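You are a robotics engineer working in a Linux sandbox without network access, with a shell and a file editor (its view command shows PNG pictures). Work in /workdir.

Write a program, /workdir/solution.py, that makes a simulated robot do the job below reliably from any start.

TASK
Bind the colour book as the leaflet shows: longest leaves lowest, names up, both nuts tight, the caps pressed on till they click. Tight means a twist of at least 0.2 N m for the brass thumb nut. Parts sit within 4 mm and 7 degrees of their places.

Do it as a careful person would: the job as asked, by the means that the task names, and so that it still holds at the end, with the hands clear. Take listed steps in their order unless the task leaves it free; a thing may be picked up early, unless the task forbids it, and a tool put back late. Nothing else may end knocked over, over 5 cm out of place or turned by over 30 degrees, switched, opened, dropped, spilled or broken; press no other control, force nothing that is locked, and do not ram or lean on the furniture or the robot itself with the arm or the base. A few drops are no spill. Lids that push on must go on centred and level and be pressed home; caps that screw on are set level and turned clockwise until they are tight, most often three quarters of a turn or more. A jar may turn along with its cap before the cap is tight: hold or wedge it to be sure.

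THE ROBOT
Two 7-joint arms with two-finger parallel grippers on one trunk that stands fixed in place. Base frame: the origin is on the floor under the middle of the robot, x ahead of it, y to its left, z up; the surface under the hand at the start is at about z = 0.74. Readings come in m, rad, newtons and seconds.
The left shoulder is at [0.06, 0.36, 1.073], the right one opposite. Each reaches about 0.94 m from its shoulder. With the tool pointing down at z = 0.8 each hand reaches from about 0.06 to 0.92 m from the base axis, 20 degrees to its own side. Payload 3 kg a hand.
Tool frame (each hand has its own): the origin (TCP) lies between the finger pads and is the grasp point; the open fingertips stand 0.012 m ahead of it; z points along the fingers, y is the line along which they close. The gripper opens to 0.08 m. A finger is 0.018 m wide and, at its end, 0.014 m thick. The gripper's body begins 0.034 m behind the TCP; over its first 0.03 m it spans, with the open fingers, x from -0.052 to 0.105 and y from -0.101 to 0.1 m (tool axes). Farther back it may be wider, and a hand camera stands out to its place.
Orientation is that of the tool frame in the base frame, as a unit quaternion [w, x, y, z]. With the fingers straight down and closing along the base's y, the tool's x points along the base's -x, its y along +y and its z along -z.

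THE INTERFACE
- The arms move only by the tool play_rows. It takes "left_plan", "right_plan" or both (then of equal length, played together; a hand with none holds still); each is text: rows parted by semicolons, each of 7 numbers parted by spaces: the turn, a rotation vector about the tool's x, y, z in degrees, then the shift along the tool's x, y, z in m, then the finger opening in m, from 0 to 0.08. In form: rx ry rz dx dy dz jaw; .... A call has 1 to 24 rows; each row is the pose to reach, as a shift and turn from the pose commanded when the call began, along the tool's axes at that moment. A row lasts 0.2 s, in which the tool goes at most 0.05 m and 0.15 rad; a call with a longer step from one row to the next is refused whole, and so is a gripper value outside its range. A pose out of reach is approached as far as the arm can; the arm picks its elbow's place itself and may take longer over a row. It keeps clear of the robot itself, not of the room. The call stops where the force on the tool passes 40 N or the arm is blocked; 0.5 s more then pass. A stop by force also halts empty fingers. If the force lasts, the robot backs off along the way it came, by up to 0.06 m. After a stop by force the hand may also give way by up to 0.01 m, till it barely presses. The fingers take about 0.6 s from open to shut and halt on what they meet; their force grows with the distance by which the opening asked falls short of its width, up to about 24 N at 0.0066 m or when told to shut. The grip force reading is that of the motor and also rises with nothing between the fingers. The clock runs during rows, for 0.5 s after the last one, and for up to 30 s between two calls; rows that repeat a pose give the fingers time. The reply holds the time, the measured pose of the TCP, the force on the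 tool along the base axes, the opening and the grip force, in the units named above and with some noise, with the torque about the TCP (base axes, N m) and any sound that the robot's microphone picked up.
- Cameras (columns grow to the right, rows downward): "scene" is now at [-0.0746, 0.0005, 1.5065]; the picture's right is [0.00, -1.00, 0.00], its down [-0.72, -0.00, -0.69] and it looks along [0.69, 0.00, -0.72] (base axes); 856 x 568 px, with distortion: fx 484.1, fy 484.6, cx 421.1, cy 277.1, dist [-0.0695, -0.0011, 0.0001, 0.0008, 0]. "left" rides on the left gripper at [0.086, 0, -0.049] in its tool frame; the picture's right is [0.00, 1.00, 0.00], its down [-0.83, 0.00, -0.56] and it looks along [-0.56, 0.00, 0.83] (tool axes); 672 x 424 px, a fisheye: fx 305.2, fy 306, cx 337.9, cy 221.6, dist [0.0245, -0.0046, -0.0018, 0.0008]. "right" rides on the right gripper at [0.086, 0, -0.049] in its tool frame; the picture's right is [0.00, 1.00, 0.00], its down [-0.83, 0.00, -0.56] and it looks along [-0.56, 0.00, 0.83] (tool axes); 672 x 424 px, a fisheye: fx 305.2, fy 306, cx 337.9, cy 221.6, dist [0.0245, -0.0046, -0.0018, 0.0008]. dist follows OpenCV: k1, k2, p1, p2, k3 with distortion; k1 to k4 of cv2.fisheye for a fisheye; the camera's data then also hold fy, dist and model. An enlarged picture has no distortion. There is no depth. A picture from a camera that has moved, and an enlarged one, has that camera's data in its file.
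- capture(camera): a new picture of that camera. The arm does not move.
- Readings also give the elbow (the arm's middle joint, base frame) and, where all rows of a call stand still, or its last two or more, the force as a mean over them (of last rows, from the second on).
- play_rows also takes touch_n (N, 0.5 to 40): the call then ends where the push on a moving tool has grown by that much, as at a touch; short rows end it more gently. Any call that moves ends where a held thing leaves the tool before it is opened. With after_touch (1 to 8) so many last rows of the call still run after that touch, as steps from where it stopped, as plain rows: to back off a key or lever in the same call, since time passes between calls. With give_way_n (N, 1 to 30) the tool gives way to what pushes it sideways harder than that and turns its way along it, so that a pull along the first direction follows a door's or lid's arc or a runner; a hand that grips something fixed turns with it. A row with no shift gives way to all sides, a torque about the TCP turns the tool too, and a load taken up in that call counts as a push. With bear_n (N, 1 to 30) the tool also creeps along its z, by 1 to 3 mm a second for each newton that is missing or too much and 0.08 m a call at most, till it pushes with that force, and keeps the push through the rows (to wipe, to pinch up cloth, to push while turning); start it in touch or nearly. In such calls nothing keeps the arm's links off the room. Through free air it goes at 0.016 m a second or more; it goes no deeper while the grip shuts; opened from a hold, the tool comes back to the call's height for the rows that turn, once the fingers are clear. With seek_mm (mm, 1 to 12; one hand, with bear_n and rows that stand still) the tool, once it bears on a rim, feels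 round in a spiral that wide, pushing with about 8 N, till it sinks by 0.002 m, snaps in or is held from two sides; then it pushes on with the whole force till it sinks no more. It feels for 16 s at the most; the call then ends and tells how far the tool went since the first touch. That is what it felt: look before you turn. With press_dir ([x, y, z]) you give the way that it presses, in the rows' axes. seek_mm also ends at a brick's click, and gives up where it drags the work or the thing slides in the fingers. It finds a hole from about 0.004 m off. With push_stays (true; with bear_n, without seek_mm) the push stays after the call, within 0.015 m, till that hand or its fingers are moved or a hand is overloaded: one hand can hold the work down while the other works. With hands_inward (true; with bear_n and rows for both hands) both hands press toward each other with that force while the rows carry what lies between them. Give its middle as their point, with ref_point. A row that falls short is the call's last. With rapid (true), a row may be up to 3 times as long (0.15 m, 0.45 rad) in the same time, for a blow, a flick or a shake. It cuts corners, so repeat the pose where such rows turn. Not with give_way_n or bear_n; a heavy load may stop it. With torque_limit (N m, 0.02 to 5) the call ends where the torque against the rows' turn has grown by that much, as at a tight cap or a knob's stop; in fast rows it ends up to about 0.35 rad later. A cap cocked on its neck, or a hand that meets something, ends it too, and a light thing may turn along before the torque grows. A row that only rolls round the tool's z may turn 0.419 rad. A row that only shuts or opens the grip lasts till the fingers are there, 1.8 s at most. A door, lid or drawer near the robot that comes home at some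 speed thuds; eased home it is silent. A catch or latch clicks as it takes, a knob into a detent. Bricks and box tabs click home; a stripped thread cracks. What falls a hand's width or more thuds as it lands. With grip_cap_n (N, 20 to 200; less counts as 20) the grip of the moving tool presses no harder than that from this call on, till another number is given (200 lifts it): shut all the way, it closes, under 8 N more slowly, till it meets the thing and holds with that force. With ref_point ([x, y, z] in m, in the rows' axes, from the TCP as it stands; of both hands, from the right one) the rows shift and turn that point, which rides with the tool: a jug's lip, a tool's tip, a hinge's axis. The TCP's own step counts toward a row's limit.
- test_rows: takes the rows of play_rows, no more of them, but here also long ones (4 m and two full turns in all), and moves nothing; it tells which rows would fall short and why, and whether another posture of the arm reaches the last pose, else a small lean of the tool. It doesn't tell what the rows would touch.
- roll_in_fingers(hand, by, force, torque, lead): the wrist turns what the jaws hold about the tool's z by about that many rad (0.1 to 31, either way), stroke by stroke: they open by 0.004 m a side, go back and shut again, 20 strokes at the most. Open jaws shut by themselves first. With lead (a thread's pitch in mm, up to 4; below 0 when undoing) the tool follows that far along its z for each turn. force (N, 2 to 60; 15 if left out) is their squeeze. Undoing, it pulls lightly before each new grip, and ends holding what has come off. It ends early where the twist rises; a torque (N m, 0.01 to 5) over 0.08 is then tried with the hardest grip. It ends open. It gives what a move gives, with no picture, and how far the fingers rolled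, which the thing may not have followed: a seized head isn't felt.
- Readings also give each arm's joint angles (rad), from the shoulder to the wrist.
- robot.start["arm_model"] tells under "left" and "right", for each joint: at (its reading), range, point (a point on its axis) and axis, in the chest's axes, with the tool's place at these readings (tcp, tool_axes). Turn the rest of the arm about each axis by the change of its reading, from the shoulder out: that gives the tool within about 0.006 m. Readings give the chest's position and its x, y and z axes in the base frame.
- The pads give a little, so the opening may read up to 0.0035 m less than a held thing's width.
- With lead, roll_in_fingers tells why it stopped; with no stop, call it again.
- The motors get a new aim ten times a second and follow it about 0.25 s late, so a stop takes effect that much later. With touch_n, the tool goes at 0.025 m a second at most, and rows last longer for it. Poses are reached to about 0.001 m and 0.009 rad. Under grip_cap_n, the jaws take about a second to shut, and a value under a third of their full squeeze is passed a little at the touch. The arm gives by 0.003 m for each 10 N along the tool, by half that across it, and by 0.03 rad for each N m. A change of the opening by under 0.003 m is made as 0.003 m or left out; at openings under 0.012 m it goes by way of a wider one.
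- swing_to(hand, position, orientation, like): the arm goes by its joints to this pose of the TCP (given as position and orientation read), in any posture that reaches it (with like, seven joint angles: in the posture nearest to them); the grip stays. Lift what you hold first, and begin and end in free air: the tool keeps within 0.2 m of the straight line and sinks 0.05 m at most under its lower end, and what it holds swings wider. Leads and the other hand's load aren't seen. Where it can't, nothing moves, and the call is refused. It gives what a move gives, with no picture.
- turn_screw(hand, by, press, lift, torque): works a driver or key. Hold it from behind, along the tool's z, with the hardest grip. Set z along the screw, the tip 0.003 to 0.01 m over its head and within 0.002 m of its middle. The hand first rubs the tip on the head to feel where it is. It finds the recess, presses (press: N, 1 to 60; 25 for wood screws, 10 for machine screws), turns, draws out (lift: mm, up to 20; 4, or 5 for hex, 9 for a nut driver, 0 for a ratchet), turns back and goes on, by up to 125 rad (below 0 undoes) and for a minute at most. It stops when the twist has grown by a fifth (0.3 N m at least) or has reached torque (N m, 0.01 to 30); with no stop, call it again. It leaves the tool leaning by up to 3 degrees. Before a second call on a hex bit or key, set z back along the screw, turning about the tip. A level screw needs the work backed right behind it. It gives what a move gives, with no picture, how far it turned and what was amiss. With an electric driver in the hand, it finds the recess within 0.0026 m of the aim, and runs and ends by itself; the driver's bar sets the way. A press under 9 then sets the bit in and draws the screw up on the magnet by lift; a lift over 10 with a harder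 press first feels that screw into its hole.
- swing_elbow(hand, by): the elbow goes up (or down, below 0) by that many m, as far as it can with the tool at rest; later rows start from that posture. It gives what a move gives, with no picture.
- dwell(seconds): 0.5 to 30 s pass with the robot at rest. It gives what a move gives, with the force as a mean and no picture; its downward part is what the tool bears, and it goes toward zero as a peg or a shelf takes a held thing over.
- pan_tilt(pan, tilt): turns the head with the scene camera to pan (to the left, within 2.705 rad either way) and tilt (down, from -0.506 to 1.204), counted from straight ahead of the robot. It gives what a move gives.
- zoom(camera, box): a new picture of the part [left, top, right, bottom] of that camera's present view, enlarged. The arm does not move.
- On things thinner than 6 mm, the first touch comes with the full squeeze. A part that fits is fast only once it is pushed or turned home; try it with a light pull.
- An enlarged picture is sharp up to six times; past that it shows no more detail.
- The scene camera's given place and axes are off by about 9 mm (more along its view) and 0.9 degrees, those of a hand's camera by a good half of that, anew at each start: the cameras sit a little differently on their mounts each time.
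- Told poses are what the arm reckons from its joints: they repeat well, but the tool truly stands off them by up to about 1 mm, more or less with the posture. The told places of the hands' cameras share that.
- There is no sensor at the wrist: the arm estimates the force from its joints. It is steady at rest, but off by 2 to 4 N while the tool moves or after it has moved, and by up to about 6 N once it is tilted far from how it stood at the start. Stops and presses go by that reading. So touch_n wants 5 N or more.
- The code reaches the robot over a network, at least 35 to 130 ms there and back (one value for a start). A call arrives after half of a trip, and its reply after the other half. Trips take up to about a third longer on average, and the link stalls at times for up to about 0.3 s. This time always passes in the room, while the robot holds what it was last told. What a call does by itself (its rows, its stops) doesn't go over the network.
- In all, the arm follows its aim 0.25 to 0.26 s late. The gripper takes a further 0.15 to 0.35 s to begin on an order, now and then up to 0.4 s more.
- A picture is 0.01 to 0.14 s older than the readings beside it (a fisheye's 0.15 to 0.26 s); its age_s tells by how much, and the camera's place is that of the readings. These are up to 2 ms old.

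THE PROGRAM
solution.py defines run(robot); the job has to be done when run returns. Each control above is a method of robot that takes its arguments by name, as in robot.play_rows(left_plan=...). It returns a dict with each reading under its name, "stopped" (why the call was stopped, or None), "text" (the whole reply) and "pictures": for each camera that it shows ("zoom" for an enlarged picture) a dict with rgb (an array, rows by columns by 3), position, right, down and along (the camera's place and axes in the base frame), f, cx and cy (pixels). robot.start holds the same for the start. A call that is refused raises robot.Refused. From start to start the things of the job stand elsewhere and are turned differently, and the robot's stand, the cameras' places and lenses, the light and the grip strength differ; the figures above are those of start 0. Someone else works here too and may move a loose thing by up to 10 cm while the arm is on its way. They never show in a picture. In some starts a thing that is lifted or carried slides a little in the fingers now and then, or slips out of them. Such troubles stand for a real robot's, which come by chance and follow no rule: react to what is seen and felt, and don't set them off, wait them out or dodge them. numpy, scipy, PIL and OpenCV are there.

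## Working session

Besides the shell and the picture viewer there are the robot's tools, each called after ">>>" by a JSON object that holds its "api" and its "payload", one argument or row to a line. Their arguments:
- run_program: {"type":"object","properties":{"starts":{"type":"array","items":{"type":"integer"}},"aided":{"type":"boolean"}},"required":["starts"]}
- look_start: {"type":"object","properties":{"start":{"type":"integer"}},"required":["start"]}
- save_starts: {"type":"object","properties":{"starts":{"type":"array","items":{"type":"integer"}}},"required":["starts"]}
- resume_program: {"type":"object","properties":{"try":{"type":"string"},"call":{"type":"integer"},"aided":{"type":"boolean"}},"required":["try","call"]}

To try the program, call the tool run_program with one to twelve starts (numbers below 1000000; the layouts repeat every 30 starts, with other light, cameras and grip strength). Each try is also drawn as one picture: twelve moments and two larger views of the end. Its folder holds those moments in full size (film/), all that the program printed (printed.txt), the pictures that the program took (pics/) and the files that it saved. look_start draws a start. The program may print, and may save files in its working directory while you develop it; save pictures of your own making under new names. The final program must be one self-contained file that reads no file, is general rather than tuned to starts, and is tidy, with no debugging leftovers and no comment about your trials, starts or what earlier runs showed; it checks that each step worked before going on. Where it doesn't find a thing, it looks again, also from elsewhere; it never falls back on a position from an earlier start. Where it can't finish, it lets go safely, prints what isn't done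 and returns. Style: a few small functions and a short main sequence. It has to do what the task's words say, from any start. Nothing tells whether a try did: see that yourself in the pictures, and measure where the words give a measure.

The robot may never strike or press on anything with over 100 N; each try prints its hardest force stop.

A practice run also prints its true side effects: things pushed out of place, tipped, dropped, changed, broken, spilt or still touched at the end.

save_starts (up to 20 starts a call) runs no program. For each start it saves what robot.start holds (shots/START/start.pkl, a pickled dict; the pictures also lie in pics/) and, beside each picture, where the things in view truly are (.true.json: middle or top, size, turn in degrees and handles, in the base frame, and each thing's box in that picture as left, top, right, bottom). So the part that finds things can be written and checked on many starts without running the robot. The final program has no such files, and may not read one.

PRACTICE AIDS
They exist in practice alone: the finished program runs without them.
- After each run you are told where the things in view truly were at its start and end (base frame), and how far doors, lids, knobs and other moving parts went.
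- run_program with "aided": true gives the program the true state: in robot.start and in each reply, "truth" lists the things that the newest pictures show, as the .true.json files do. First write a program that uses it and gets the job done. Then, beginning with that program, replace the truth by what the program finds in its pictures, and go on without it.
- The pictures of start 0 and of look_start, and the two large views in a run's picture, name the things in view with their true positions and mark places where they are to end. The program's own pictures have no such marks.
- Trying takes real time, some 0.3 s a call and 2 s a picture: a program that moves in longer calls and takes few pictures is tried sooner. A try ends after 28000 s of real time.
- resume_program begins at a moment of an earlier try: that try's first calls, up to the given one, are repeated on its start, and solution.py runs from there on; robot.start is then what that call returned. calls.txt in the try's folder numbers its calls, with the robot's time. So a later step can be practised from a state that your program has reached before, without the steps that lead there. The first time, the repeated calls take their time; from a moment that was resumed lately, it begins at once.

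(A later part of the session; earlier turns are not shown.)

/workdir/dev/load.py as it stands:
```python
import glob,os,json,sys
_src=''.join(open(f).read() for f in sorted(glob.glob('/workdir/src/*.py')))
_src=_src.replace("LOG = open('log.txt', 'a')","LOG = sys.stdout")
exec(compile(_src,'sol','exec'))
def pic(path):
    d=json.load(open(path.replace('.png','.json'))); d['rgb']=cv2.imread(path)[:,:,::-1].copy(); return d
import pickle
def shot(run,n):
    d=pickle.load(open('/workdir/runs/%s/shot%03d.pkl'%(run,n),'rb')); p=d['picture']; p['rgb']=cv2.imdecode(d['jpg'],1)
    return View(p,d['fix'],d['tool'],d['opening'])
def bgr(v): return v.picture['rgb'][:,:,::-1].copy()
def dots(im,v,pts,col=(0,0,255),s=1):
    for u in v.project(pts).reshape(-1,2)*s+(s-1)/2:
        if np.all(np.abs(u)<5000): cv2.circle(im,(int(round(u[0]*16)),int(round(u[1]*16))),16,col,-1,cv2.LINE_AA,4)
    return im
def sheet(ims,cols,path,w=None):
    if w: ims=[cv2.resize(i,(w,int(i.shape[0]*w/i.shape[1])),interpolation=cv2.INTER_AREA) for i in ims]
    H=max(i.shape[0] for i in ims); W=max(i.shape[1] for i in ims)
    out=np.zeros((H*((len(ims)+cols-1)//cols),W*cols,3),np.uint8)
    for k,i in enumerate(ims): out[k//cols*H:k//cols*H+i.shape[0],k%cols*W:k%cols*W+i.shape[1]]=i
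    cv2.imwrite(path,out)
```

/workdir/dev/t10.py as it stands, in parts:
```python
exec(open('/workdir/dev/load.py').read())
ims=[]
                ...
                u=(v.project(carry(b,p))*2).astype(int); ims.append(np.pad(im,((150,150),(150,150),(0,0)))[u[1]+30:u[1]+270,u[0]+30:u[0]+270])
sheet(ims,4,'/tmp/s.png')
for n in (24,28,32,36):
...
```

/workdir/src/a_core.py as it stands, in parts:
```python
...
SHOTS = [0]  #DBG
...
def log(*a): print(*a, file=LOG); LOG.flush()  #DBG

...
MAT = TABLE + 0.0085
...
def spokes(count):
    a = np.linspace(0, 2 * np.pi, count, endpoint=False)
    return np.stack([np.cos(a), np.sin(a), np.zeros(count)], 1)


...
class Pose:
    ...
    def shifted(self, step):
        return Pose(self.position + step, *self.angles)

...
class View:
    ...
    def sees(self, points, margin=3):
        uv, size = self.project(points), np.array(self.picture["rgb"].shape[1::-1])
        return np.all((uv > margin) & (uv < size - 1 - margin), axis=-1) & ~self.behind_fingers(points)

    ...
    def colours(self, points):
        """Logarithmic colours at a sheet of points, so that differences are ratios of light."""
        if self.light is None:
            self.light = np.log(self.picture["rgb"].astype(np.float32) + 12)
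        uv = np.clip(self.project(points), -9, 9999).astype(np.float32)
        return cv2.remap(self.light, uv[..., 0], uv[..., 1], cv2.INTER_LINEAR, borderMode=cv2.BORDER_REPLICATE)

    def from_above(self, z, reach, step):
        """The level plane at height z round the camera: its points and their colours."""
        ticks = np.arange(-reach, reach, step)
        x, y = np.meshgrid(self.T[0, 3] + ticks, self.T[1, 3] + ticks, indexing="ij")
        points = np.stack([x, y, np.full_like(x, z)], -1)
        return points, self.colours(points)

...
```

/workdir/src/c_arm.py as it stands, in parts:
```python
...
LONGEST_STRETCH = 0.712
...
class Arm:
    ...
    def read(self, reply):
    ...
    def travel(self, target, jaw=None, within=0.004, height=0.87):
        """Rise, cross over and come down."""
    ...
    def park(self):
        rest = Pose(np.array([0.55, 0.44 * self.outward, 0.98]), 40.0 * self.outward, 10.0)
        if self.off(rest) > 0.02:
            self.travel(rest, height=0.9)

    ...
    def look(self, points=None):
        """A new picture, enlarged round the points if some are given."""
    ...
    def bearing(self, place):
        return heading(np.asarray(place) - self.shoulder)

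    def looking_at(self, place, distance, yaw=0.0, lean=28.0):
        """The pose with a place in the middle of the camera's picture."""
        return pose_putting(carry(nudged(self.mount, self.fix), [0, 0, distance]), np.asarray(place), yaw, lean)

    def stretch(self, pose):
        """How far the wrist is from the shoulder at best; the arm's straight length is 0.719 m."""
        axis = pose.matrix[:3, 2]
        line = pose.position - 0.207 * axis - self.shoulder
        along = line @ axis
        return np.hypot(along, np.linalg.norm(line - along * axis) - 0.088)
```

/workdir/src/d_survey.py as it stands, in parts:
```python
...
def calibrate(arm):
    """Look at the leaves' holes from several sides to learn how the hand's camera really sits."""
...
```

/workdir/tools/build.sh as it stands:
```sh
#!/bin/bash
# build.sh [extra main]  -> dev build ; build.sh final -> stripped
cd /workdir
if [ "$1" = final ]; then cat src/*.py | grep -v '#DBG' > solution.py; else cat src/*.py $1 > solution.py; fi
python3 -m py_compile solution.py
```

>>> {"api": "run_program", "payload": {
  "starts": [1,4,5,10,12,13]
}}

```text
start 1: the program ran to its end; ended at 21 s after 11 calls; force stops 0; side effects: none; picture: runs/019_start1/film.png
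truly, at the start (base frame, m): clay shade leaf middle [0.796, 0.322, 0.759], turned -90.0 degrees; sage shade leaf middle [0.653, 0.322, 0.759], turned -90.0 degrees; pine shade leaf middle [0.781, 0.248, 0.759], turned -90.0 degrees; mist shade leaf middle [0.638, 0.248, 0.759], turned -90.0 degrees; peach shade leaf middle [0.819, 0.174, 0.759], turned -90.0 degrees; brick shade leaf middle [0.676, 0.174, 0.759], turned -90.0 degrees; moss shade leaf middle [0.804, 0.1, 0.759], turned -90.0 degrees; amber shade leaf middle [0.661, 0.1, 0.759], turned -90.0 degrees; willow shade leaf middle [0.818, -0.16, 0.759], turned -90.0 degrees; ivy shade leaf middle [0.675, -0.16, 0.759], turned -90.0 degrees; rust shade leaf middle [0.781, -0.234, 0.759], turned -90.0 degrees; shell shade leaf middle [0.638, -0.234, 0.759], turned -90.0 degrees; fern shade leaf middle [0.796, -0.308, 0.759], turned -90.0 degrees; apricot shade leaf middle [0.653, -0.308, 0.759], turned -90.0 degrees; clamp bar middle [0.588, -0.03, 0.76], turned -90.0 degrees; brass thumb nut middle [0.754, -0.488, 0.747], turned -30.0 degrees
truly, at the end (base frame, m): clay shade leaf middle [0.796, 0.322, 0.759], turned -90.0 degrees; sage shade leaf middle [0.653, 0.322, 0.759], turned -90.0 degrees; pine shade leaf middle [0.781, 0.248, 0.759], turned -90.0 degrees; mist shade leaf middle [0.638, 0.248, 0.759], turned -90.0 degrees; peach shade leaf middle [0.819, 0.174, 0.759], turned -90.0 degrees; brick shade leaf middle [0.676, 0.174, 0.759], turned -90.0 degrees; moss shade leaf middle [0.804, 0.1, 0.759], turned -90.0 degrees; amber shade leaf middle [0.661, 0.1, 0.759], turned -90.0 degrees; willow shade leaf middle [0.818, -0.16, 0.759], turned -90.0 degrees; ivy shade leaf middle [0.675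, -0.16, 0.759], turned -90.0 degrees; rust shade leaf middle [0.781, -0.234, 0.759], turned -90.0 degrees; shell shade leaf middle [0.638, -0.234, 0.759], turned -90.0 degrees; fern shade leaf middle [0.796, -0.308, 0.759], turned -90.0 degrees; apricot shade leaf middle [0.653, -0.308, 0.759], turned -90.0 degrees; clamp bar middle [0.588, -0.03, 0.76], turned -90.0 degrees; brass thumb nut middle [0.754, -0.488, 0.747], turned -30.0 degrees

start 4: the program ran to its end; ended at 20 s after 11 calls; force stops 0; side effects: none; picture: runs/019_start4/film.png
truly, at the start (base frame, m): clay shade leaf middle [0.796, 0.272, 0.759], turned -90.0 degrees; sage shade leaf middle [0.653, 0.272, 0.759], turned -90.0 degrees; pine shade leaf middle [0.781, 0.198, 0.759], turned -90.0 degrees; mist shade leaf middle [0.638, 0.198, 0.759], turned -90.0 degrees; peach shade leaf middle [0.819, 0.124, 0.759], turned -90.0 degrees; brick shade leaf middle [0.675, 0.124, 0.759], turned -90.0 degrees; moss shade leaf middle [0.804, 0.05, 0.759], turned -90.0 degrees; amber shade leaf middle [0.661, 0.05, 0.759], turned -90.0 degrees; willow shade leaf middle [0.819, -0.21, 0.759], turned -90.0 degrees; ivy shade leaf middle [0.675, -0.21, 0.759], turned -90.0 degrees; rust shade leaf middle [0.781, -0.284, 0.759], turned -90.0 degrees; shell shade leaf middle [0.638, -0.284, 0.759], turned -90.0 degrees; fern shade leaf middle [0.796, -0.358, 0.759], turned -90.0 degrees; apricot shade leaf middle [0.653, -0.358, 0.759], turned -90.0 degrees; clamp bar middle [0.588, -0.08, 0.76], turned -90.0 degrees; brass thumb nut middle [0.78, -0.435, 0.756], turned 30.0 degrees
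truly, at the end (base frame, m): clay shade leaf middle [0.796, 0.272, 0.759], turned -90.0 degrees; sage shade leaf middle [0.653, 0.272, 0.759], turned -90.0 degrees; pine shade leaf middle [0.781, 0.198, 0.759], turned -90.0 degrees; mist shade leaf middle [0.638, 0.198, 0.759], turned -90.0 degrees; peach shade leaf middle [0.819, 0.124, 0.759], turned -90.0 degrees; brick shade leaf middle [0.675, 0.124, 0.759], turned -90.0 degrees; moss shade leaf middle [0.804, 0.05, 0.759], turned -90.0 degrees; amber shade leaf middle [0.661, 0.05, 0.759], turned -90.0 degrees; willow shade leaf middle [0.819, -0.21, 0.759], turned -90.0 degrees; ivy shade leaf middle [0.675, -0.21, 0.759], turned -90.0 degrees; rust shade leaf middle [0.781, -0.284, 0.759], turned -90.0 degrees; shell shade leaf middle [0.638, -0.284, 0.759], turned -90.0 degrees; fern shade leaf middle [0.796, -0.358, 0.759], turned -90.0 degrees; apricot shade leaf middle [0.653, -0.358, 0.759], turned -90.0 degrees; clamp bar middle [0.588, -0.08, 0.76], turned -90.0 degrees; brass thumb nut middle [0.78, -0.435, 0.756], turned 30.0 degrees

start 5: the program ran to its end; ended at 21 s after 11 calls; force stops 0; side effects: none; picture: runs/019_start5/film.png
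truly, at the start (base frame, m): clay shade leaf middle [0.796, 0.372, 0.759], turned -90.0 degrees; sage shade leaf middle [0.653, 0.372, 0.759], turned -90.0 degrees; pine shade leaf middle [0.781, 0.298, 0.759], turned -90.0 degrees; mist shade leaf middle [0.638, 0.298, 0.759], turned -90.0 degrees; peach shade leaf middle [0.819, 0.224, 0.759], turned -90.0 degrees; brick shade leaf middle [0.676, 0.224, 0.759], turned -90.0 degrees; moss shade leaf middle [0.804, 0.15, 0.759], turned -90.0 degrees; amber shade leaf middle [0.661, 0.15, 0.759], turned -90.0 degrees; willow shade leaf middle [0.818, -0.11, 0.759], turned -90.0 degrees; ivy shade leaf middle [0.675, -0.11, 0.759], turned -90.0 degrees; rust shade leaf middle [0.781, -0.184, 0.759], turned -90.0 degrees; shell shade leaf middle [0.638, -0.184, 0.759], turned -90.0 degrees; fern shade leaf middle [0.796, -0.258, 0.759], turned -90.0 degrees; apricot shade leaf middle [0.653, -0.258, 0.759], turned -90.0 degrees; clamp bar middle [0.588, 0.02, 0.76], turned -90.0 degrees; brass thumb nut middle [0.904, -0.265, 0.752], turned 89.0 degrees
truly, at the end (base frame, m): clay shade leaf middle [0.796, 0.372, 0.759], turned -90.0 degrees; sage shade leaf middle [0.653, 0.372, 0.759], turned -90.0 degrees; pine shade leaf middle [0.781, 0.298, 0.759], turned -90.0 degrees; mist shade leaf middle [0.638, 0.298, 0.759], turned -90.0 degrees; peach shade leaf middle [0.819, 0.224, 0.759], turned -90.0 degrees; brick shade leaf middle [0.676, 0.224, 0.759], turned -90.0 degrees; moss shade leaf middle [0.804, 0.15, 0.759], turned -90.0 degrees; amber shade leaf middle [0.661, 0.15, 0.759], turned -90.0 degrees; willow shade leaf middle [0.818, -0.11, 0.759], turned -90.0 degrees; ivy shade leaf middle [0.675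, -0.11, 0.759], turned -90.0 degrees; rust shade leaf middle [0.781, -0.184, 0.759], turned -90.0 degrees; shell shade leaf middle [0.638, -0.184, 0.759], turned -90.0 degrees; fern shade leaf middle [0.796, -0.258, 0.759], turned -90.0 degrees; apricot shade leaf middle [0.653, -0.258, 0.759], turned -90.0 degrees; clamp bar middle [0.588, 0.02, 0.76], turned -90.0 degrees; brass thumb nut middle [0.904, -0.265, 0.752], turned 89.0 degrees

start 10: the program ran to its end; ended at 20 s after 11 calls; force stops 0; side effects: none; picture: runs/019_start10/film.png
truly, at the start (base frame, m): clay shade leaf middle [0.796, 0.322, 0.759], turned -90.0 degrees; sage shade leaf middle [0.653, 0.322, 0.759], turned -90.0 degrees; pine shade leaf middle [0.781, 0.248, 0.759], turned -90.0 degrees; mist shade leaf middle [0.638, 0.248, 0.759], turned -90.0 degrees; peach shade leaf middle [0.819, 0.174, 0.759], turned -90.0 degrees; brick shade leaf middle [0.676, 0.174, 0.759], turned -90.0 degrees; moss shade leaf middle [0.804, 0.1, 0.759], turned -90.0 degrees; amber shade leaf middle [0.661, 0.1, 0.759], turned -90.0 degrees; willow shade leaf middle [0.818, -0.16, 0.759], turned -90.0 degrees; ivy shade leaf middle [0.675, -0.16, 0.759], turned -90.0 degrees; rust shade leaf middle [0.781, -0.234, 0.759], turned -90.0 degrees; shell shade leaf middle [0.638, -0.234, 0.759], turned -90.0 degrees; fern shade leaf middle [0.796, -0.308, 0.759], turned -90.0 degrees; apricot shade leaf middle [0.653, -0.308, 0.759], turned -90.0 degrees; clamp bar middle [0.588, -0.03, 0.76], turned -90.0 degrees; brass thumb nut middle [0.575, -0.376, 0.756], turned 63.0 degrees
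truly, at the end (base frame, m): clay shade leaf middle [0.796, 0.322, 0.759], turned -90.0 degrees; sage shade leaf middle [0.653, 0.322, 0.759], turned -90.0 degrees; pine shade leaf middle [0.781, 0.248, 0.759], turned -90.0 degrees; mist shade leaf middle [0.638, 0.248, 0.759], turned -90.0 degrees; peach shade leaf middle [0.819, 0.174, 0.759], turned -90.0 degrees; brick shade leaf middle [0.676, 0.174, 0.759], turned -90.0 degrees; moss shade leaf middle [0.804, 0.1, 0.759], turned -90.0 degrees; amber shade leaf middle [0.661, 0.1, 0.759], turned -90.0 degrees; willow shade leaf middle [0.818, -0.16, 0.759], turned -90.0 degrees; ivy shade leaf middle [0.675, -0.16, 0.759], turned -90.0 degrees; rust shade leaf middle [0.781, -0.234, 0.759], turned -90.0 degrees; shell shade leaf middle [0.638, -0.234, 0.759], turned -90.0 degrees; fern shade leaf middle [0.796, -0.308, 0.759], turned -90.0 degrees; apricot shade leaf middle [0.653, -0.308, 0.759], turned -90.0 degrees; clamp bar middle [0.588, -0.03, 0.76], turned -90.0 degrees; brass thumb nut middle [0.575, -0.376, 0.756], turned 63.0 degrees

start 12: the program ran to its end; ended at 20 s after 11 calls; force stops 0; side effects: none; picture: runs/019_start12/film.png
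truly, at the start (base frame, m): clay shade leaf middle [0.796, 0.372, 0.759], turned -90.0 degrees; sage shade leaf middle [0.653, 0.372, 0.759], turned -90.0 degrees; pine shade leaf middle [0.781, 0.298, 0.759], turned -90.0 degrees; mist shade leaf middle [0.638, 0.298, 0.759], turned -90.0 degrees; peach shade leaf middle [0.819, 0.224, 0.759], turned -90.0 degrees; brick shade leaf middle [0.676, 0.224, 0.759], turned -90.0 degrees; moss shade leaf middle [0.804, 0.15, 0.759], turned -90.0 degrees; amber shade leaf middle [0.661, 0.15, 0.759], turned -90.0 degrees; willow shade leaf middle [0.819, -0.11, 0.759], turned -90.0 degrees; ivy shade leaf middle [0.676, -0.11, 0.759], turned -90.0 degrees; rust shade leaf middle [0.781, -0.184, 0.759], turned -90.0 degrees; shell shade leaf middle [0.638, -0.184, 0.759], turned -90.0 degrees; fern shade leaf middle [0.796, -0.258, 0.759], turned -90.0 degrees; apricot shade leaf middle [0.653, -0.258, 0.759], turned -90.0 degrees; clamp bar middle [0.588, 0.02, 0.76], turned -90.0 degrees; brass thumb nut middle [0.537, -0.274, 0.752], turned -95.0 degrees
truly, at the end (base frame, m): clay shade leaf middle [0.796, 0.372, 0.759], turned -90.0 degrees; sage shade leaf middle [0.653, 0.372, 0.759], turned -90.0 degrees; pine shade leaf middle [0.781, 0.298, 0.759], turned -90.0 degrees; mist shade leaf middle [0.638, 0.298, 0.759], turned -90.0 degrees; peach shade leaf middle [0.819, 0.224, 0.759], turned -90.0 degrees; brick shade leaf middle [0.676, 0.224, 0.759], turned -90.0 degrees; moss shade leaf middle [0.804, 0.15, 0.759], turned -90.0 degrees; amber shade leaf middle [0.661, 0.15, 0.759], turned -90.0 degrees; willow shade leaf middle [0.819, -0.11, 0.759], turned -90.0 degrees; ivy shade leaf middle [0.676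, -0.11, 0.759], turned -90.0 degrees; rust shade leaf middle [0.781, -0.184, 0.759], turned -90.0 degrees; shell shade leaf middle [0.638, -0.184, 0.759], turned -90.0 degrees; fern shade leaf middle [0.796, -0.258, 0.759], turned -90.0 degrees; apricot shade leaf middle [0.653, -0.258, 0.759], turned -90.0 degrees; clamp bar middle [0.588, 0.02, 0.76], turned -90.0 degrees; brass thumb nut middle [0.537, -0.274, 0.752], turned -95.0 degrees

start 13: the program ran to its end; ended at 20 s after 11 calls; force stops 0; side effects: none; picture: runs/019_start13/film.png
truly, at the start (base frame, m): clay shade leaf middle [0.796, 0.372, 0.759], turned -90.0 degrees; sage shade leaf middle [0.653, 0.372, 0.759], turned -90.0 degrees; pine shade leaf middle [0.781, 0.298, 0.759], turned -90.0 degrees; mist shade leaf middle [0.638, 0.298, 0.759], turned -90.0 degrees; peach shade leaf middle [0.819, 0.224, 0.759], turned -90.0 degrees; brick shade leaf middle [0.676, 0.224, 0.759], turned -90.0 degrees; moss shade leaf middle [0.804, 0.15, 0.759], turned -90.0 degrees; amber shade leaf middle [0.661, 0.15, 0.759], turned -90.0 degrees; willow shade leaf middle [0.818, -0.11, 0.759], turned -90.0 degrees; ivy shade leaf middle [0.675, -0.11, 0.759], turned -90.0 degrees; rust shade leaf middle [0.781, -0.184, 0.759], turned -90.0 degrees; shell shade leaf middle [0.638, -0.184, 0.759], turned -90.0 degrees; fern shade leaf middle [0.796, -0.258, 0.759], turned -90.0 degrees; apricot shade leaf middle [0.653, -0.258, 0.759], turned -90.0 degrees; clamp bar middle [0.588, 0.02, 0.76], turned -90.0 degrees; brass thumb nut middle [0.898, -0.21, 0.751], turned -106.0 degrees
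truly, at the end (base frame, m): clay shade leaf middle [0.796, 0.372, 0.759], turned -90.0 degrees; sage shade leaf middle [0.653, 0.372, 0.759], turned -90.0 degrees; pine shade leaf middle [0.781, 0.298, 0.759], turned -90.0 degrees; mist shade leaf middle [0.638, 0.298, 0.759], turned -90.0 degrees; peach shade leaf middle [0.819, 0.224, 0.759], turned -90.0 degrees; brick shade leaf middle [0.676, 0.224, 0.759], turned -90.0 degrees; moss shade leaf middle [0.804, 0.15, 0.759], turned -90.0 degrees; amber shade leaf middle [0.661, 0.15, 0.759], turned -90.0 degrees; willow shade leaf middle [0.818, -0.11, 0.759], turned -90.0 degrees; ivy shade leaf middle [0.675, -0.11, 0.759], turned -90.0 degrees; rust shade leaf middle [0.781, -0.184, 0.759], turned -90.0 degrees; shell shade leaf middle [0.638, -0.184, 0.759], turned -90.0 degrees; fern shade leaf middle [0.796, -0.258, 0.759], turned -90.0 degrees; apricot shade leaf middle [0.653, -0.258, 0.759], turned -90.0 degrees; clamp bar middle [0.588, 0.02, 0.76], turned -90.0 degrees; brass thumb nut middle [0.898, -0.21, 0.751], turned -106.0 degrees
```

```bash
cd /workdir && cat > /tmp/t.py <<'E'
exec(open('/workdir/dev/load.py').read())
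ims=[]
for s in (1,4,5,10,12,13):
    vs=[shot('019_start%d'%s,n) for n in (1,2,3,4)]
    x,y=np.meshgrid(np.arange(1.02,.46,-.001),np.arange(-.12,-.62,-.001),indexing='ij'); P=np.stack([x,y,0*x+.75],-1)
    d=np.array([np.linalg.norm(P-v.T[:3,3],axis=2)+9*~v.sees(P) for v in vs]).argmin(0)
    C=np.array([np.exp(v.colours(P))-12 for v in vs]); im=np.take_along_axis(C,d[None,...,None],0)[0].clip(0,255).astype(np.uint8)[...,::-1].copy()
    cv2.putText(im,str(s),(5,25),0,0.9,(0,0,255),2); ims.append(im)
sheet(ims,3,'/tmp/s.png')
E
python3 /tmp/t.py
```

```text
(no output)
```

View /tmp/s.png

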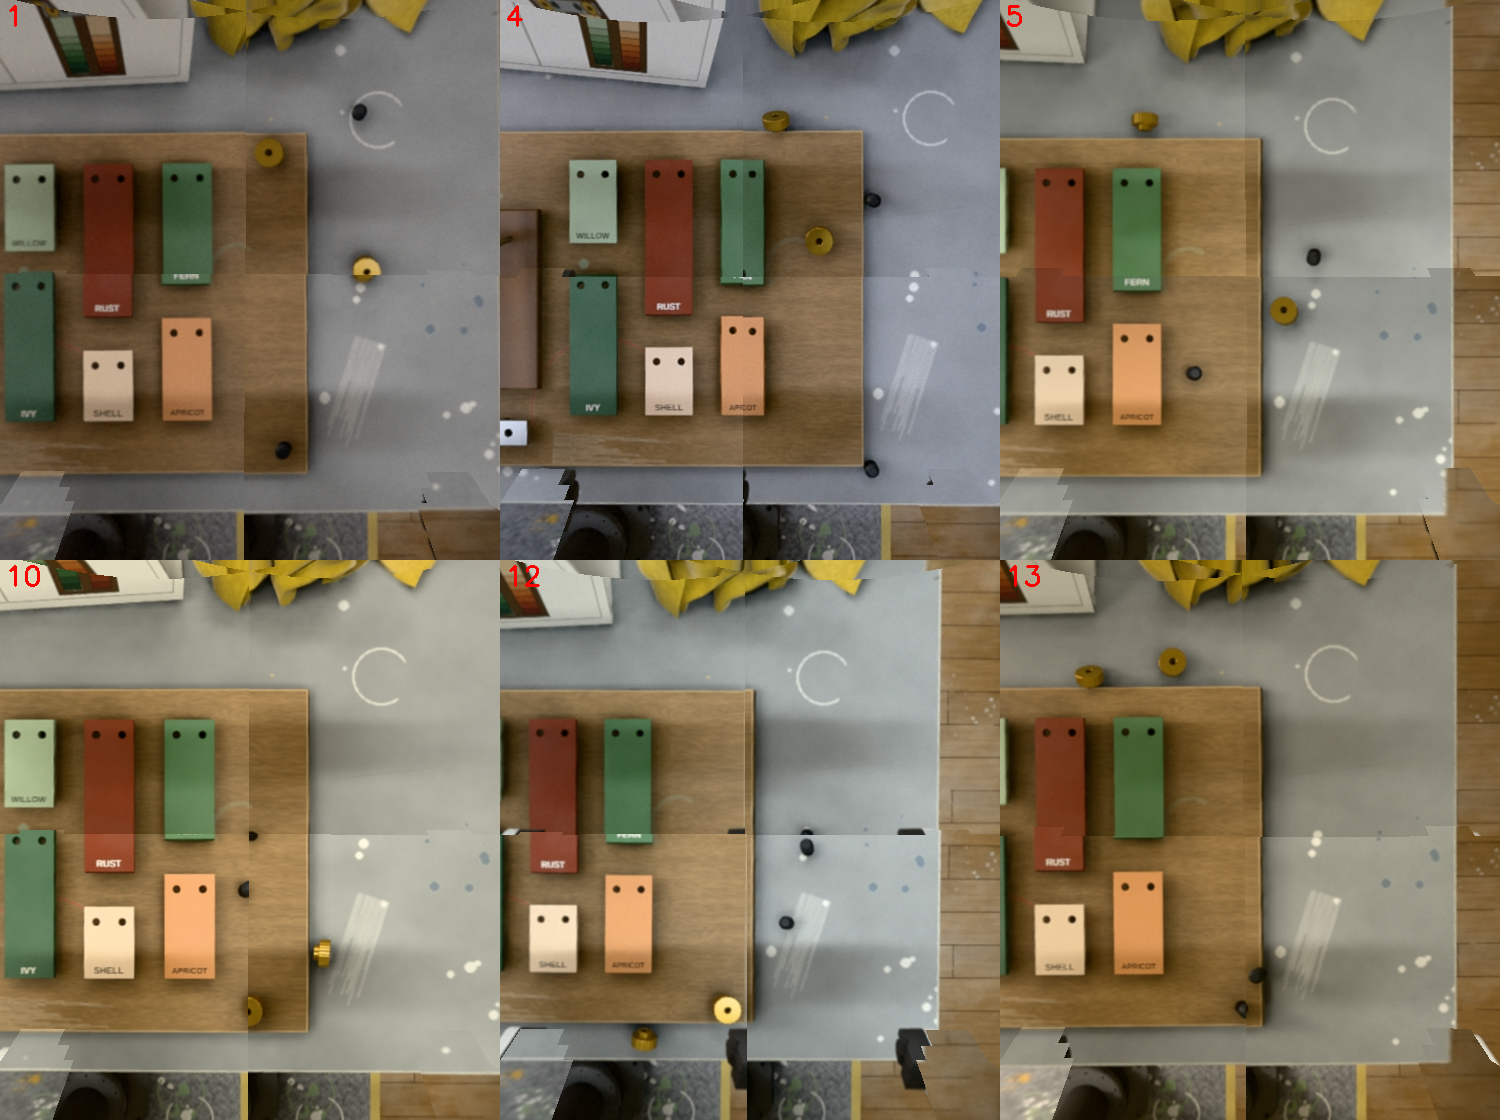

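```bash
cd /workdir && cat > /tmp/t.py <<'E'
exec(open('/workdir/dev/load.py').read())
def brassy(c):
    a,b=c[...,0]-c[...,1],c[...,1]-c[...,2]
    return np.minimum(b-a, b+3*a-0.3)
def dark(c): return -c.max(-1)
for s in (1,4,5,10,12,13):
  for name,f,inner,outer,least in (('nut',brassy,.008,.021,.1),('cap',dark,.005,.014,.15)):
    out=[]
    for n in (1,2,3,4):
        v=shot('019_start%d'%s,n)
        pts,col=v.from_above(.752,.2,.001)
        F=f(col).astype(np.float32); F=cv2.GaussianBlur(F,(0,0),.8)
        if name=='nut': core=cv2.GaussianBlur(F,(0,0),4)
        else: core=cv2.erode(F,cv2.getStructuringElement(cv2.MORPH_ELLIPSE,(9,9)))
        offs=np.round(spokes(12)[:,:2]*outer*1000).astype(int)
        st=np.sort([core-np.roll(F,k,(0,1)) for k in offs],axis=0)[1]*v.sees(pts)
        tops=(st==ndimage.maximum_filter(st,21))&(st>least)
        out+=[(round(float(q),2),n,round(float(p[0]),3),round(float(p[1]),3)) for p,q in zip(pts[tops],st[tops])]
    print(s,name,*['%.2f#%d(%.3f,%.3f)'%o for o in sorted(out)[::-1][:11]])
E
python3 /tmp/t.py
```

```text
1 nut 1.21#4(0.751,-0.484) 0.79#2(0.872,-0.396) 0.78#2(0.756,-0.474) 0.77#3(0.748,-0.484) 0.77#1(0.750,-0.472) 0.73#3(0.862,-0.388) 0.36#2(1.011,-0.168) 0.33#3(1.004,-0.648) 0.28#1(0.610,-0.185) 0.27#2(0.839,-0.193) 0.27#2(0.657,-0.185)
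1 cap 1.15#2(0.906,-0.471) 0.97#4(0.569,-0.404) 0.93#3(0.908,-0.481) 0.77#1(0.574,-0.405) 0.38#3(0.982,-0.384) 0.35#2(0.981,-0.384) 0.32#4(0.615,-0.250) 0.31#3(0.999,-0.650) 0.29#3(0.710,-0.251) 0.29#1(0.580,-0.088) 0.28#1(0.636,-0.097)
4 nut 1.00#2(0.897,-0.391) 0.99#3(0.897,-0.398) 0.86#3(0.785,-0.436) 0.81#1(0.781,-0.441) 0.62#4(0.822,-0.257) 0.59#4(0.777,-0.438) 0.58#4(0.503,-0.647) 0.54#1(0.509,-0.471) 0.36#2(0.782,-0.442) 0.35#3(0.964,-0.250) 0.34#3(0.837,-0.252)
4 cap 0.70#3(0.818,-0.494) 0.64#4(0.555,-0.489) 0.60#3(0.953,-0.259) 0.50#3(0.983,-0.445) 0.33#1(0.588,-0.153) 0.33#1(0.510,-0.237) 0.25#2(0.800,-0.163) 0.22#2(0.980,-0.437) 0.21#3(0.733,-0.360) 0.20#2(0.732,-0.190) 0.20#1(0.794,-0.162)
5 nut 1.39#4(0.707,-0.406) 1.35#1(0.707,-0.402) 1.28#2(0.902,-0.267) 1.25#3(0.708,-0.406) 1.01#3(0.897,-0.269) 0.37#2(1.034,-0.479) 0.36#3(1.002,-0.641) 0.36#1(0.614,-0.137) 0.35#2(1.012,-0.425) 0.33#4(0.772,-0.642) 0.33#3(0.924,-0.641)
5 cap 1.17#4(0.756,-0.436) 1.07#2(0.766,-0.427) 1.02#2(0.650,-0.311) 1.01#3(0.766,-0.434) 1.00#4(0.647,-0.315) 0.95#1(0.758,-0.429) 0.61#1(0.648,-0.312) 0.54#2(0.975,-0.339) 0.50#3(0.980,-0.336) 0.38#2(1.016,-0.081) 0.31#4(0.832,-0.646)
10 nut 1.31#1(0.629,-0.453) 0.67#4(0.572,-0.374) 0.57#4(0.621,-0.444) 0.39#1(0.585,-0.088) 0.39#1(0.579,-0.371) 0.38#4(0.616,-0.326) 0.38#1(0.617,-0.183) 0.35#2(0.851,-0.186) 0.34#2(1.024,-0.482) 0.33#1(0.644,-0.098) 0.30#2(0.797,-0.103)
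10 cap 1.06#4(0.745,-0.370) 0.93#4(0.688,-0.360) 0.91#1(0.747,-0.377) 0.82#3(0.740,-0.372) 0.76#1(0.689,-0.362) 0.72#2(0.681,-0.366) 0.65#3(0.681,-0.360) 0.61#2(0.742,-0.377) 0.40#4(0.614,-0.433) 0.35#3(0.996,-0.387) 0.35#2(0.988,-0.392)
12 nut 1.33#1(0.539,-0.266) 0.93#4(0.536,-0.270) 0.66#4(0.575,-0.350) 0.48#3(1.015,-0.294) 0.41#2(1.016,-0.410) 0.39#3(0.930,-0.642) 0.36#4(0.826,-0.646) 0.36#4(0.776,-0.642) 0.34#3(0.881,-0.647) 0.33#4(0.727,-0.648) 0.33#1(0.622,-0.206)
12 cap 1.02#4(0.729,-0.428) 0.91#1(0.656,-0.393) 0.90#1(0.729,-0.416) 0.89#3(0.743,-0.428) 0.85#3(0.673,-0.408) 0.82#4(0.657,-0.405) 0.51#4(0.551,-0.281) 0.49#3(0.989,-0.331) 0.47#2(0.980,-0.328) 0.31#1(0.624,-0.127) 0.30#4(0.512,-0.362)
13 nut 1.33#2(0.918,-0.288) 1.07#3(0.918,-0.292) 1.07#2(0.900,-0.212) 0.45#1(0.505,-0.477) 0.38#3(1.008,-0.640) 0.38#1(0.619,-0.138) 0.30#3(0.999,-0.479) 0.30#1(0.620,-0.216) 0.29#4(0.828,-0.647) 0.29#4(0.620,-0.283) 0.28#2(0.794,-0.138)
13 cap 0.86#4(0.573,-0.363) 0.53#1(0.570,-0.367) 0.52#2(0.989,-0.339) 0.45#1(0.604,-0.385) 0.42#4(0.608,-0.382) 0.42#3(0.994,-0.334) 0.33#2(0.898,-0.227) 0.32#3(1.001,-0.643) 0.28#1(0.509,-0.240) 0.27#1(0.621,-0.131) 0.26#3(0.997,-0.389)
```

```bash
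cd /workdir && cat > src/f_small.py <<'E'


# ---------------------------------------------------------------- finding the nuts and caps

def brassiness(colours):
    orange, yellow = colours[..., 0] - colours[..., 1], colours[..., 1] - colours[..., 2]
    return np.minimum(yellow - orange, yellow + 3 * orange - 0.3)


def darkness(colours):
    return -colours.max(-1)


@dataclass(frozen=True)
class Kind:
    """A round part: its rims as (radius, height) about the middle of its grip, and what sets it off in a picture."""
    name: str
    rims: tuple
    likeness: object

    @property
    def radius(self):
        return max(radius for radius, _ in self.rims)


NUT = Kind("nut", ((0.013, 0.005), (0.013, -0.005), (0.0075, -0.010)), brassiness)
CAP = Kind("cap", ((0.004, 0.0075), (0.0071, 0.0045), (0.0071, -0.0075)), darkness)


def blobs(view, kind):
    """Places where a spot of this kind's size and colour stands out, with how clearly it does."""
    points, colours = view.from_above(MAT + 0.004, 0.2, 0.001)
    likeness = cv2.GaussianBlur(kind.likeness(colours), (0, 0), 0.8)
    disc = cv2.getStructuringElement(cv2.MORPH_ELLIPSE, (9, 9))
    core = cv2.GaussianBlur(likeness, (0, 0), 4) if kind is NUT else cv2.erode(likeness, disc)
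    offsets = np.round(spokes(12)[:, :2] * (kind.radius + 0.0075) * 1000).astype(int)
    strength = np.sort([core - np.roll(likeness, k, (0, 1)) for k in offsets], axis=0)[2] * view.sees(points)
    tops = (strength == ndimage.maximum_filter(strength, 15)) & (strength > 0.25)
    return list(zip(points[tops], strength[tops]))


def likely_places(views, kind):
    """Where parts of a kind may lie, the likeliest first: a spot counts for more if two views agree on it."""
    found = sorted((blob for view in views for blob in blobs(view, kind)), key=lambda blob: -blob[1])
    ranked = []
    for place, _ in found:
        if all(np.linalg.norm(place - other) > 0.015 for _, other in ranked):
            alike = [strength for other, strength in found if np.linalg.norm(place - other) < 0.015]
            ranked.append((sum(alike[:2]), place))
    ranked.sort(key=lambda item: -item[0])
    log('likely', kind.name, *['%.2f(%.3f,%.3f)' % (s, *p[:2]) for s, p in ranked[:6]])  #DBG
    return [place for score, place in ranked if score > 0.5]
E
cat > dev/m5.py <<'E'


def run(robot):
    left, right = Arm(robot, 'left'), Arm(robot, 'right')
    left.partner, right.partner = right, left
    left.park()
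    calibrate(right)
    views = []
    for x, y in ((0.62, -0.28), (0.82, -0.28), (0.82, -0.45), (0.62, -0.45)):
        right.travel(right.looking_at([x, y, MAT], 0.23))
        views.append(right.look())
    data = []
    for kind in (NUT, CAP):
        for place in likely_places(views, kind)[:3 if kind is CAP else 2]:
            if place[0] > .975: continue
            order = ((0, 30), (-120, -10), (-240, -10))
            shots = []
            for turn, lean in order[::1 if right.pose.yaw > -100 else -1]:
                pose = right.looking_at(place, 0.16, right.bearing(place) + turn, lean)
                while right.stretch(pose) > LONGEST_STRETCH:
                    pose = pose.shifted((right.shoulder - place) * [.01, .01, 0])
                right.travel(pose, height=0.83)
                right.look(place + 0.028 * np.vstack([np.eye(3), -np.eye(3)]))
                shots.append(SHOTS[0])
            data.append((kind.name, place, shots))
    pickle.dump(data, open('data.pkl', 'wb'))
E
tools/build.sh dev/m5.py; ls runs/018_start4/film
```

```text
00_0s.png
01_28s.png
02_52s.png
03_76s.png
04_105s.png
05_134s.png
06_170s.png
07_212s.png
08_266s.png
09_332s.png
10_412s.png
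11_482s.png
```

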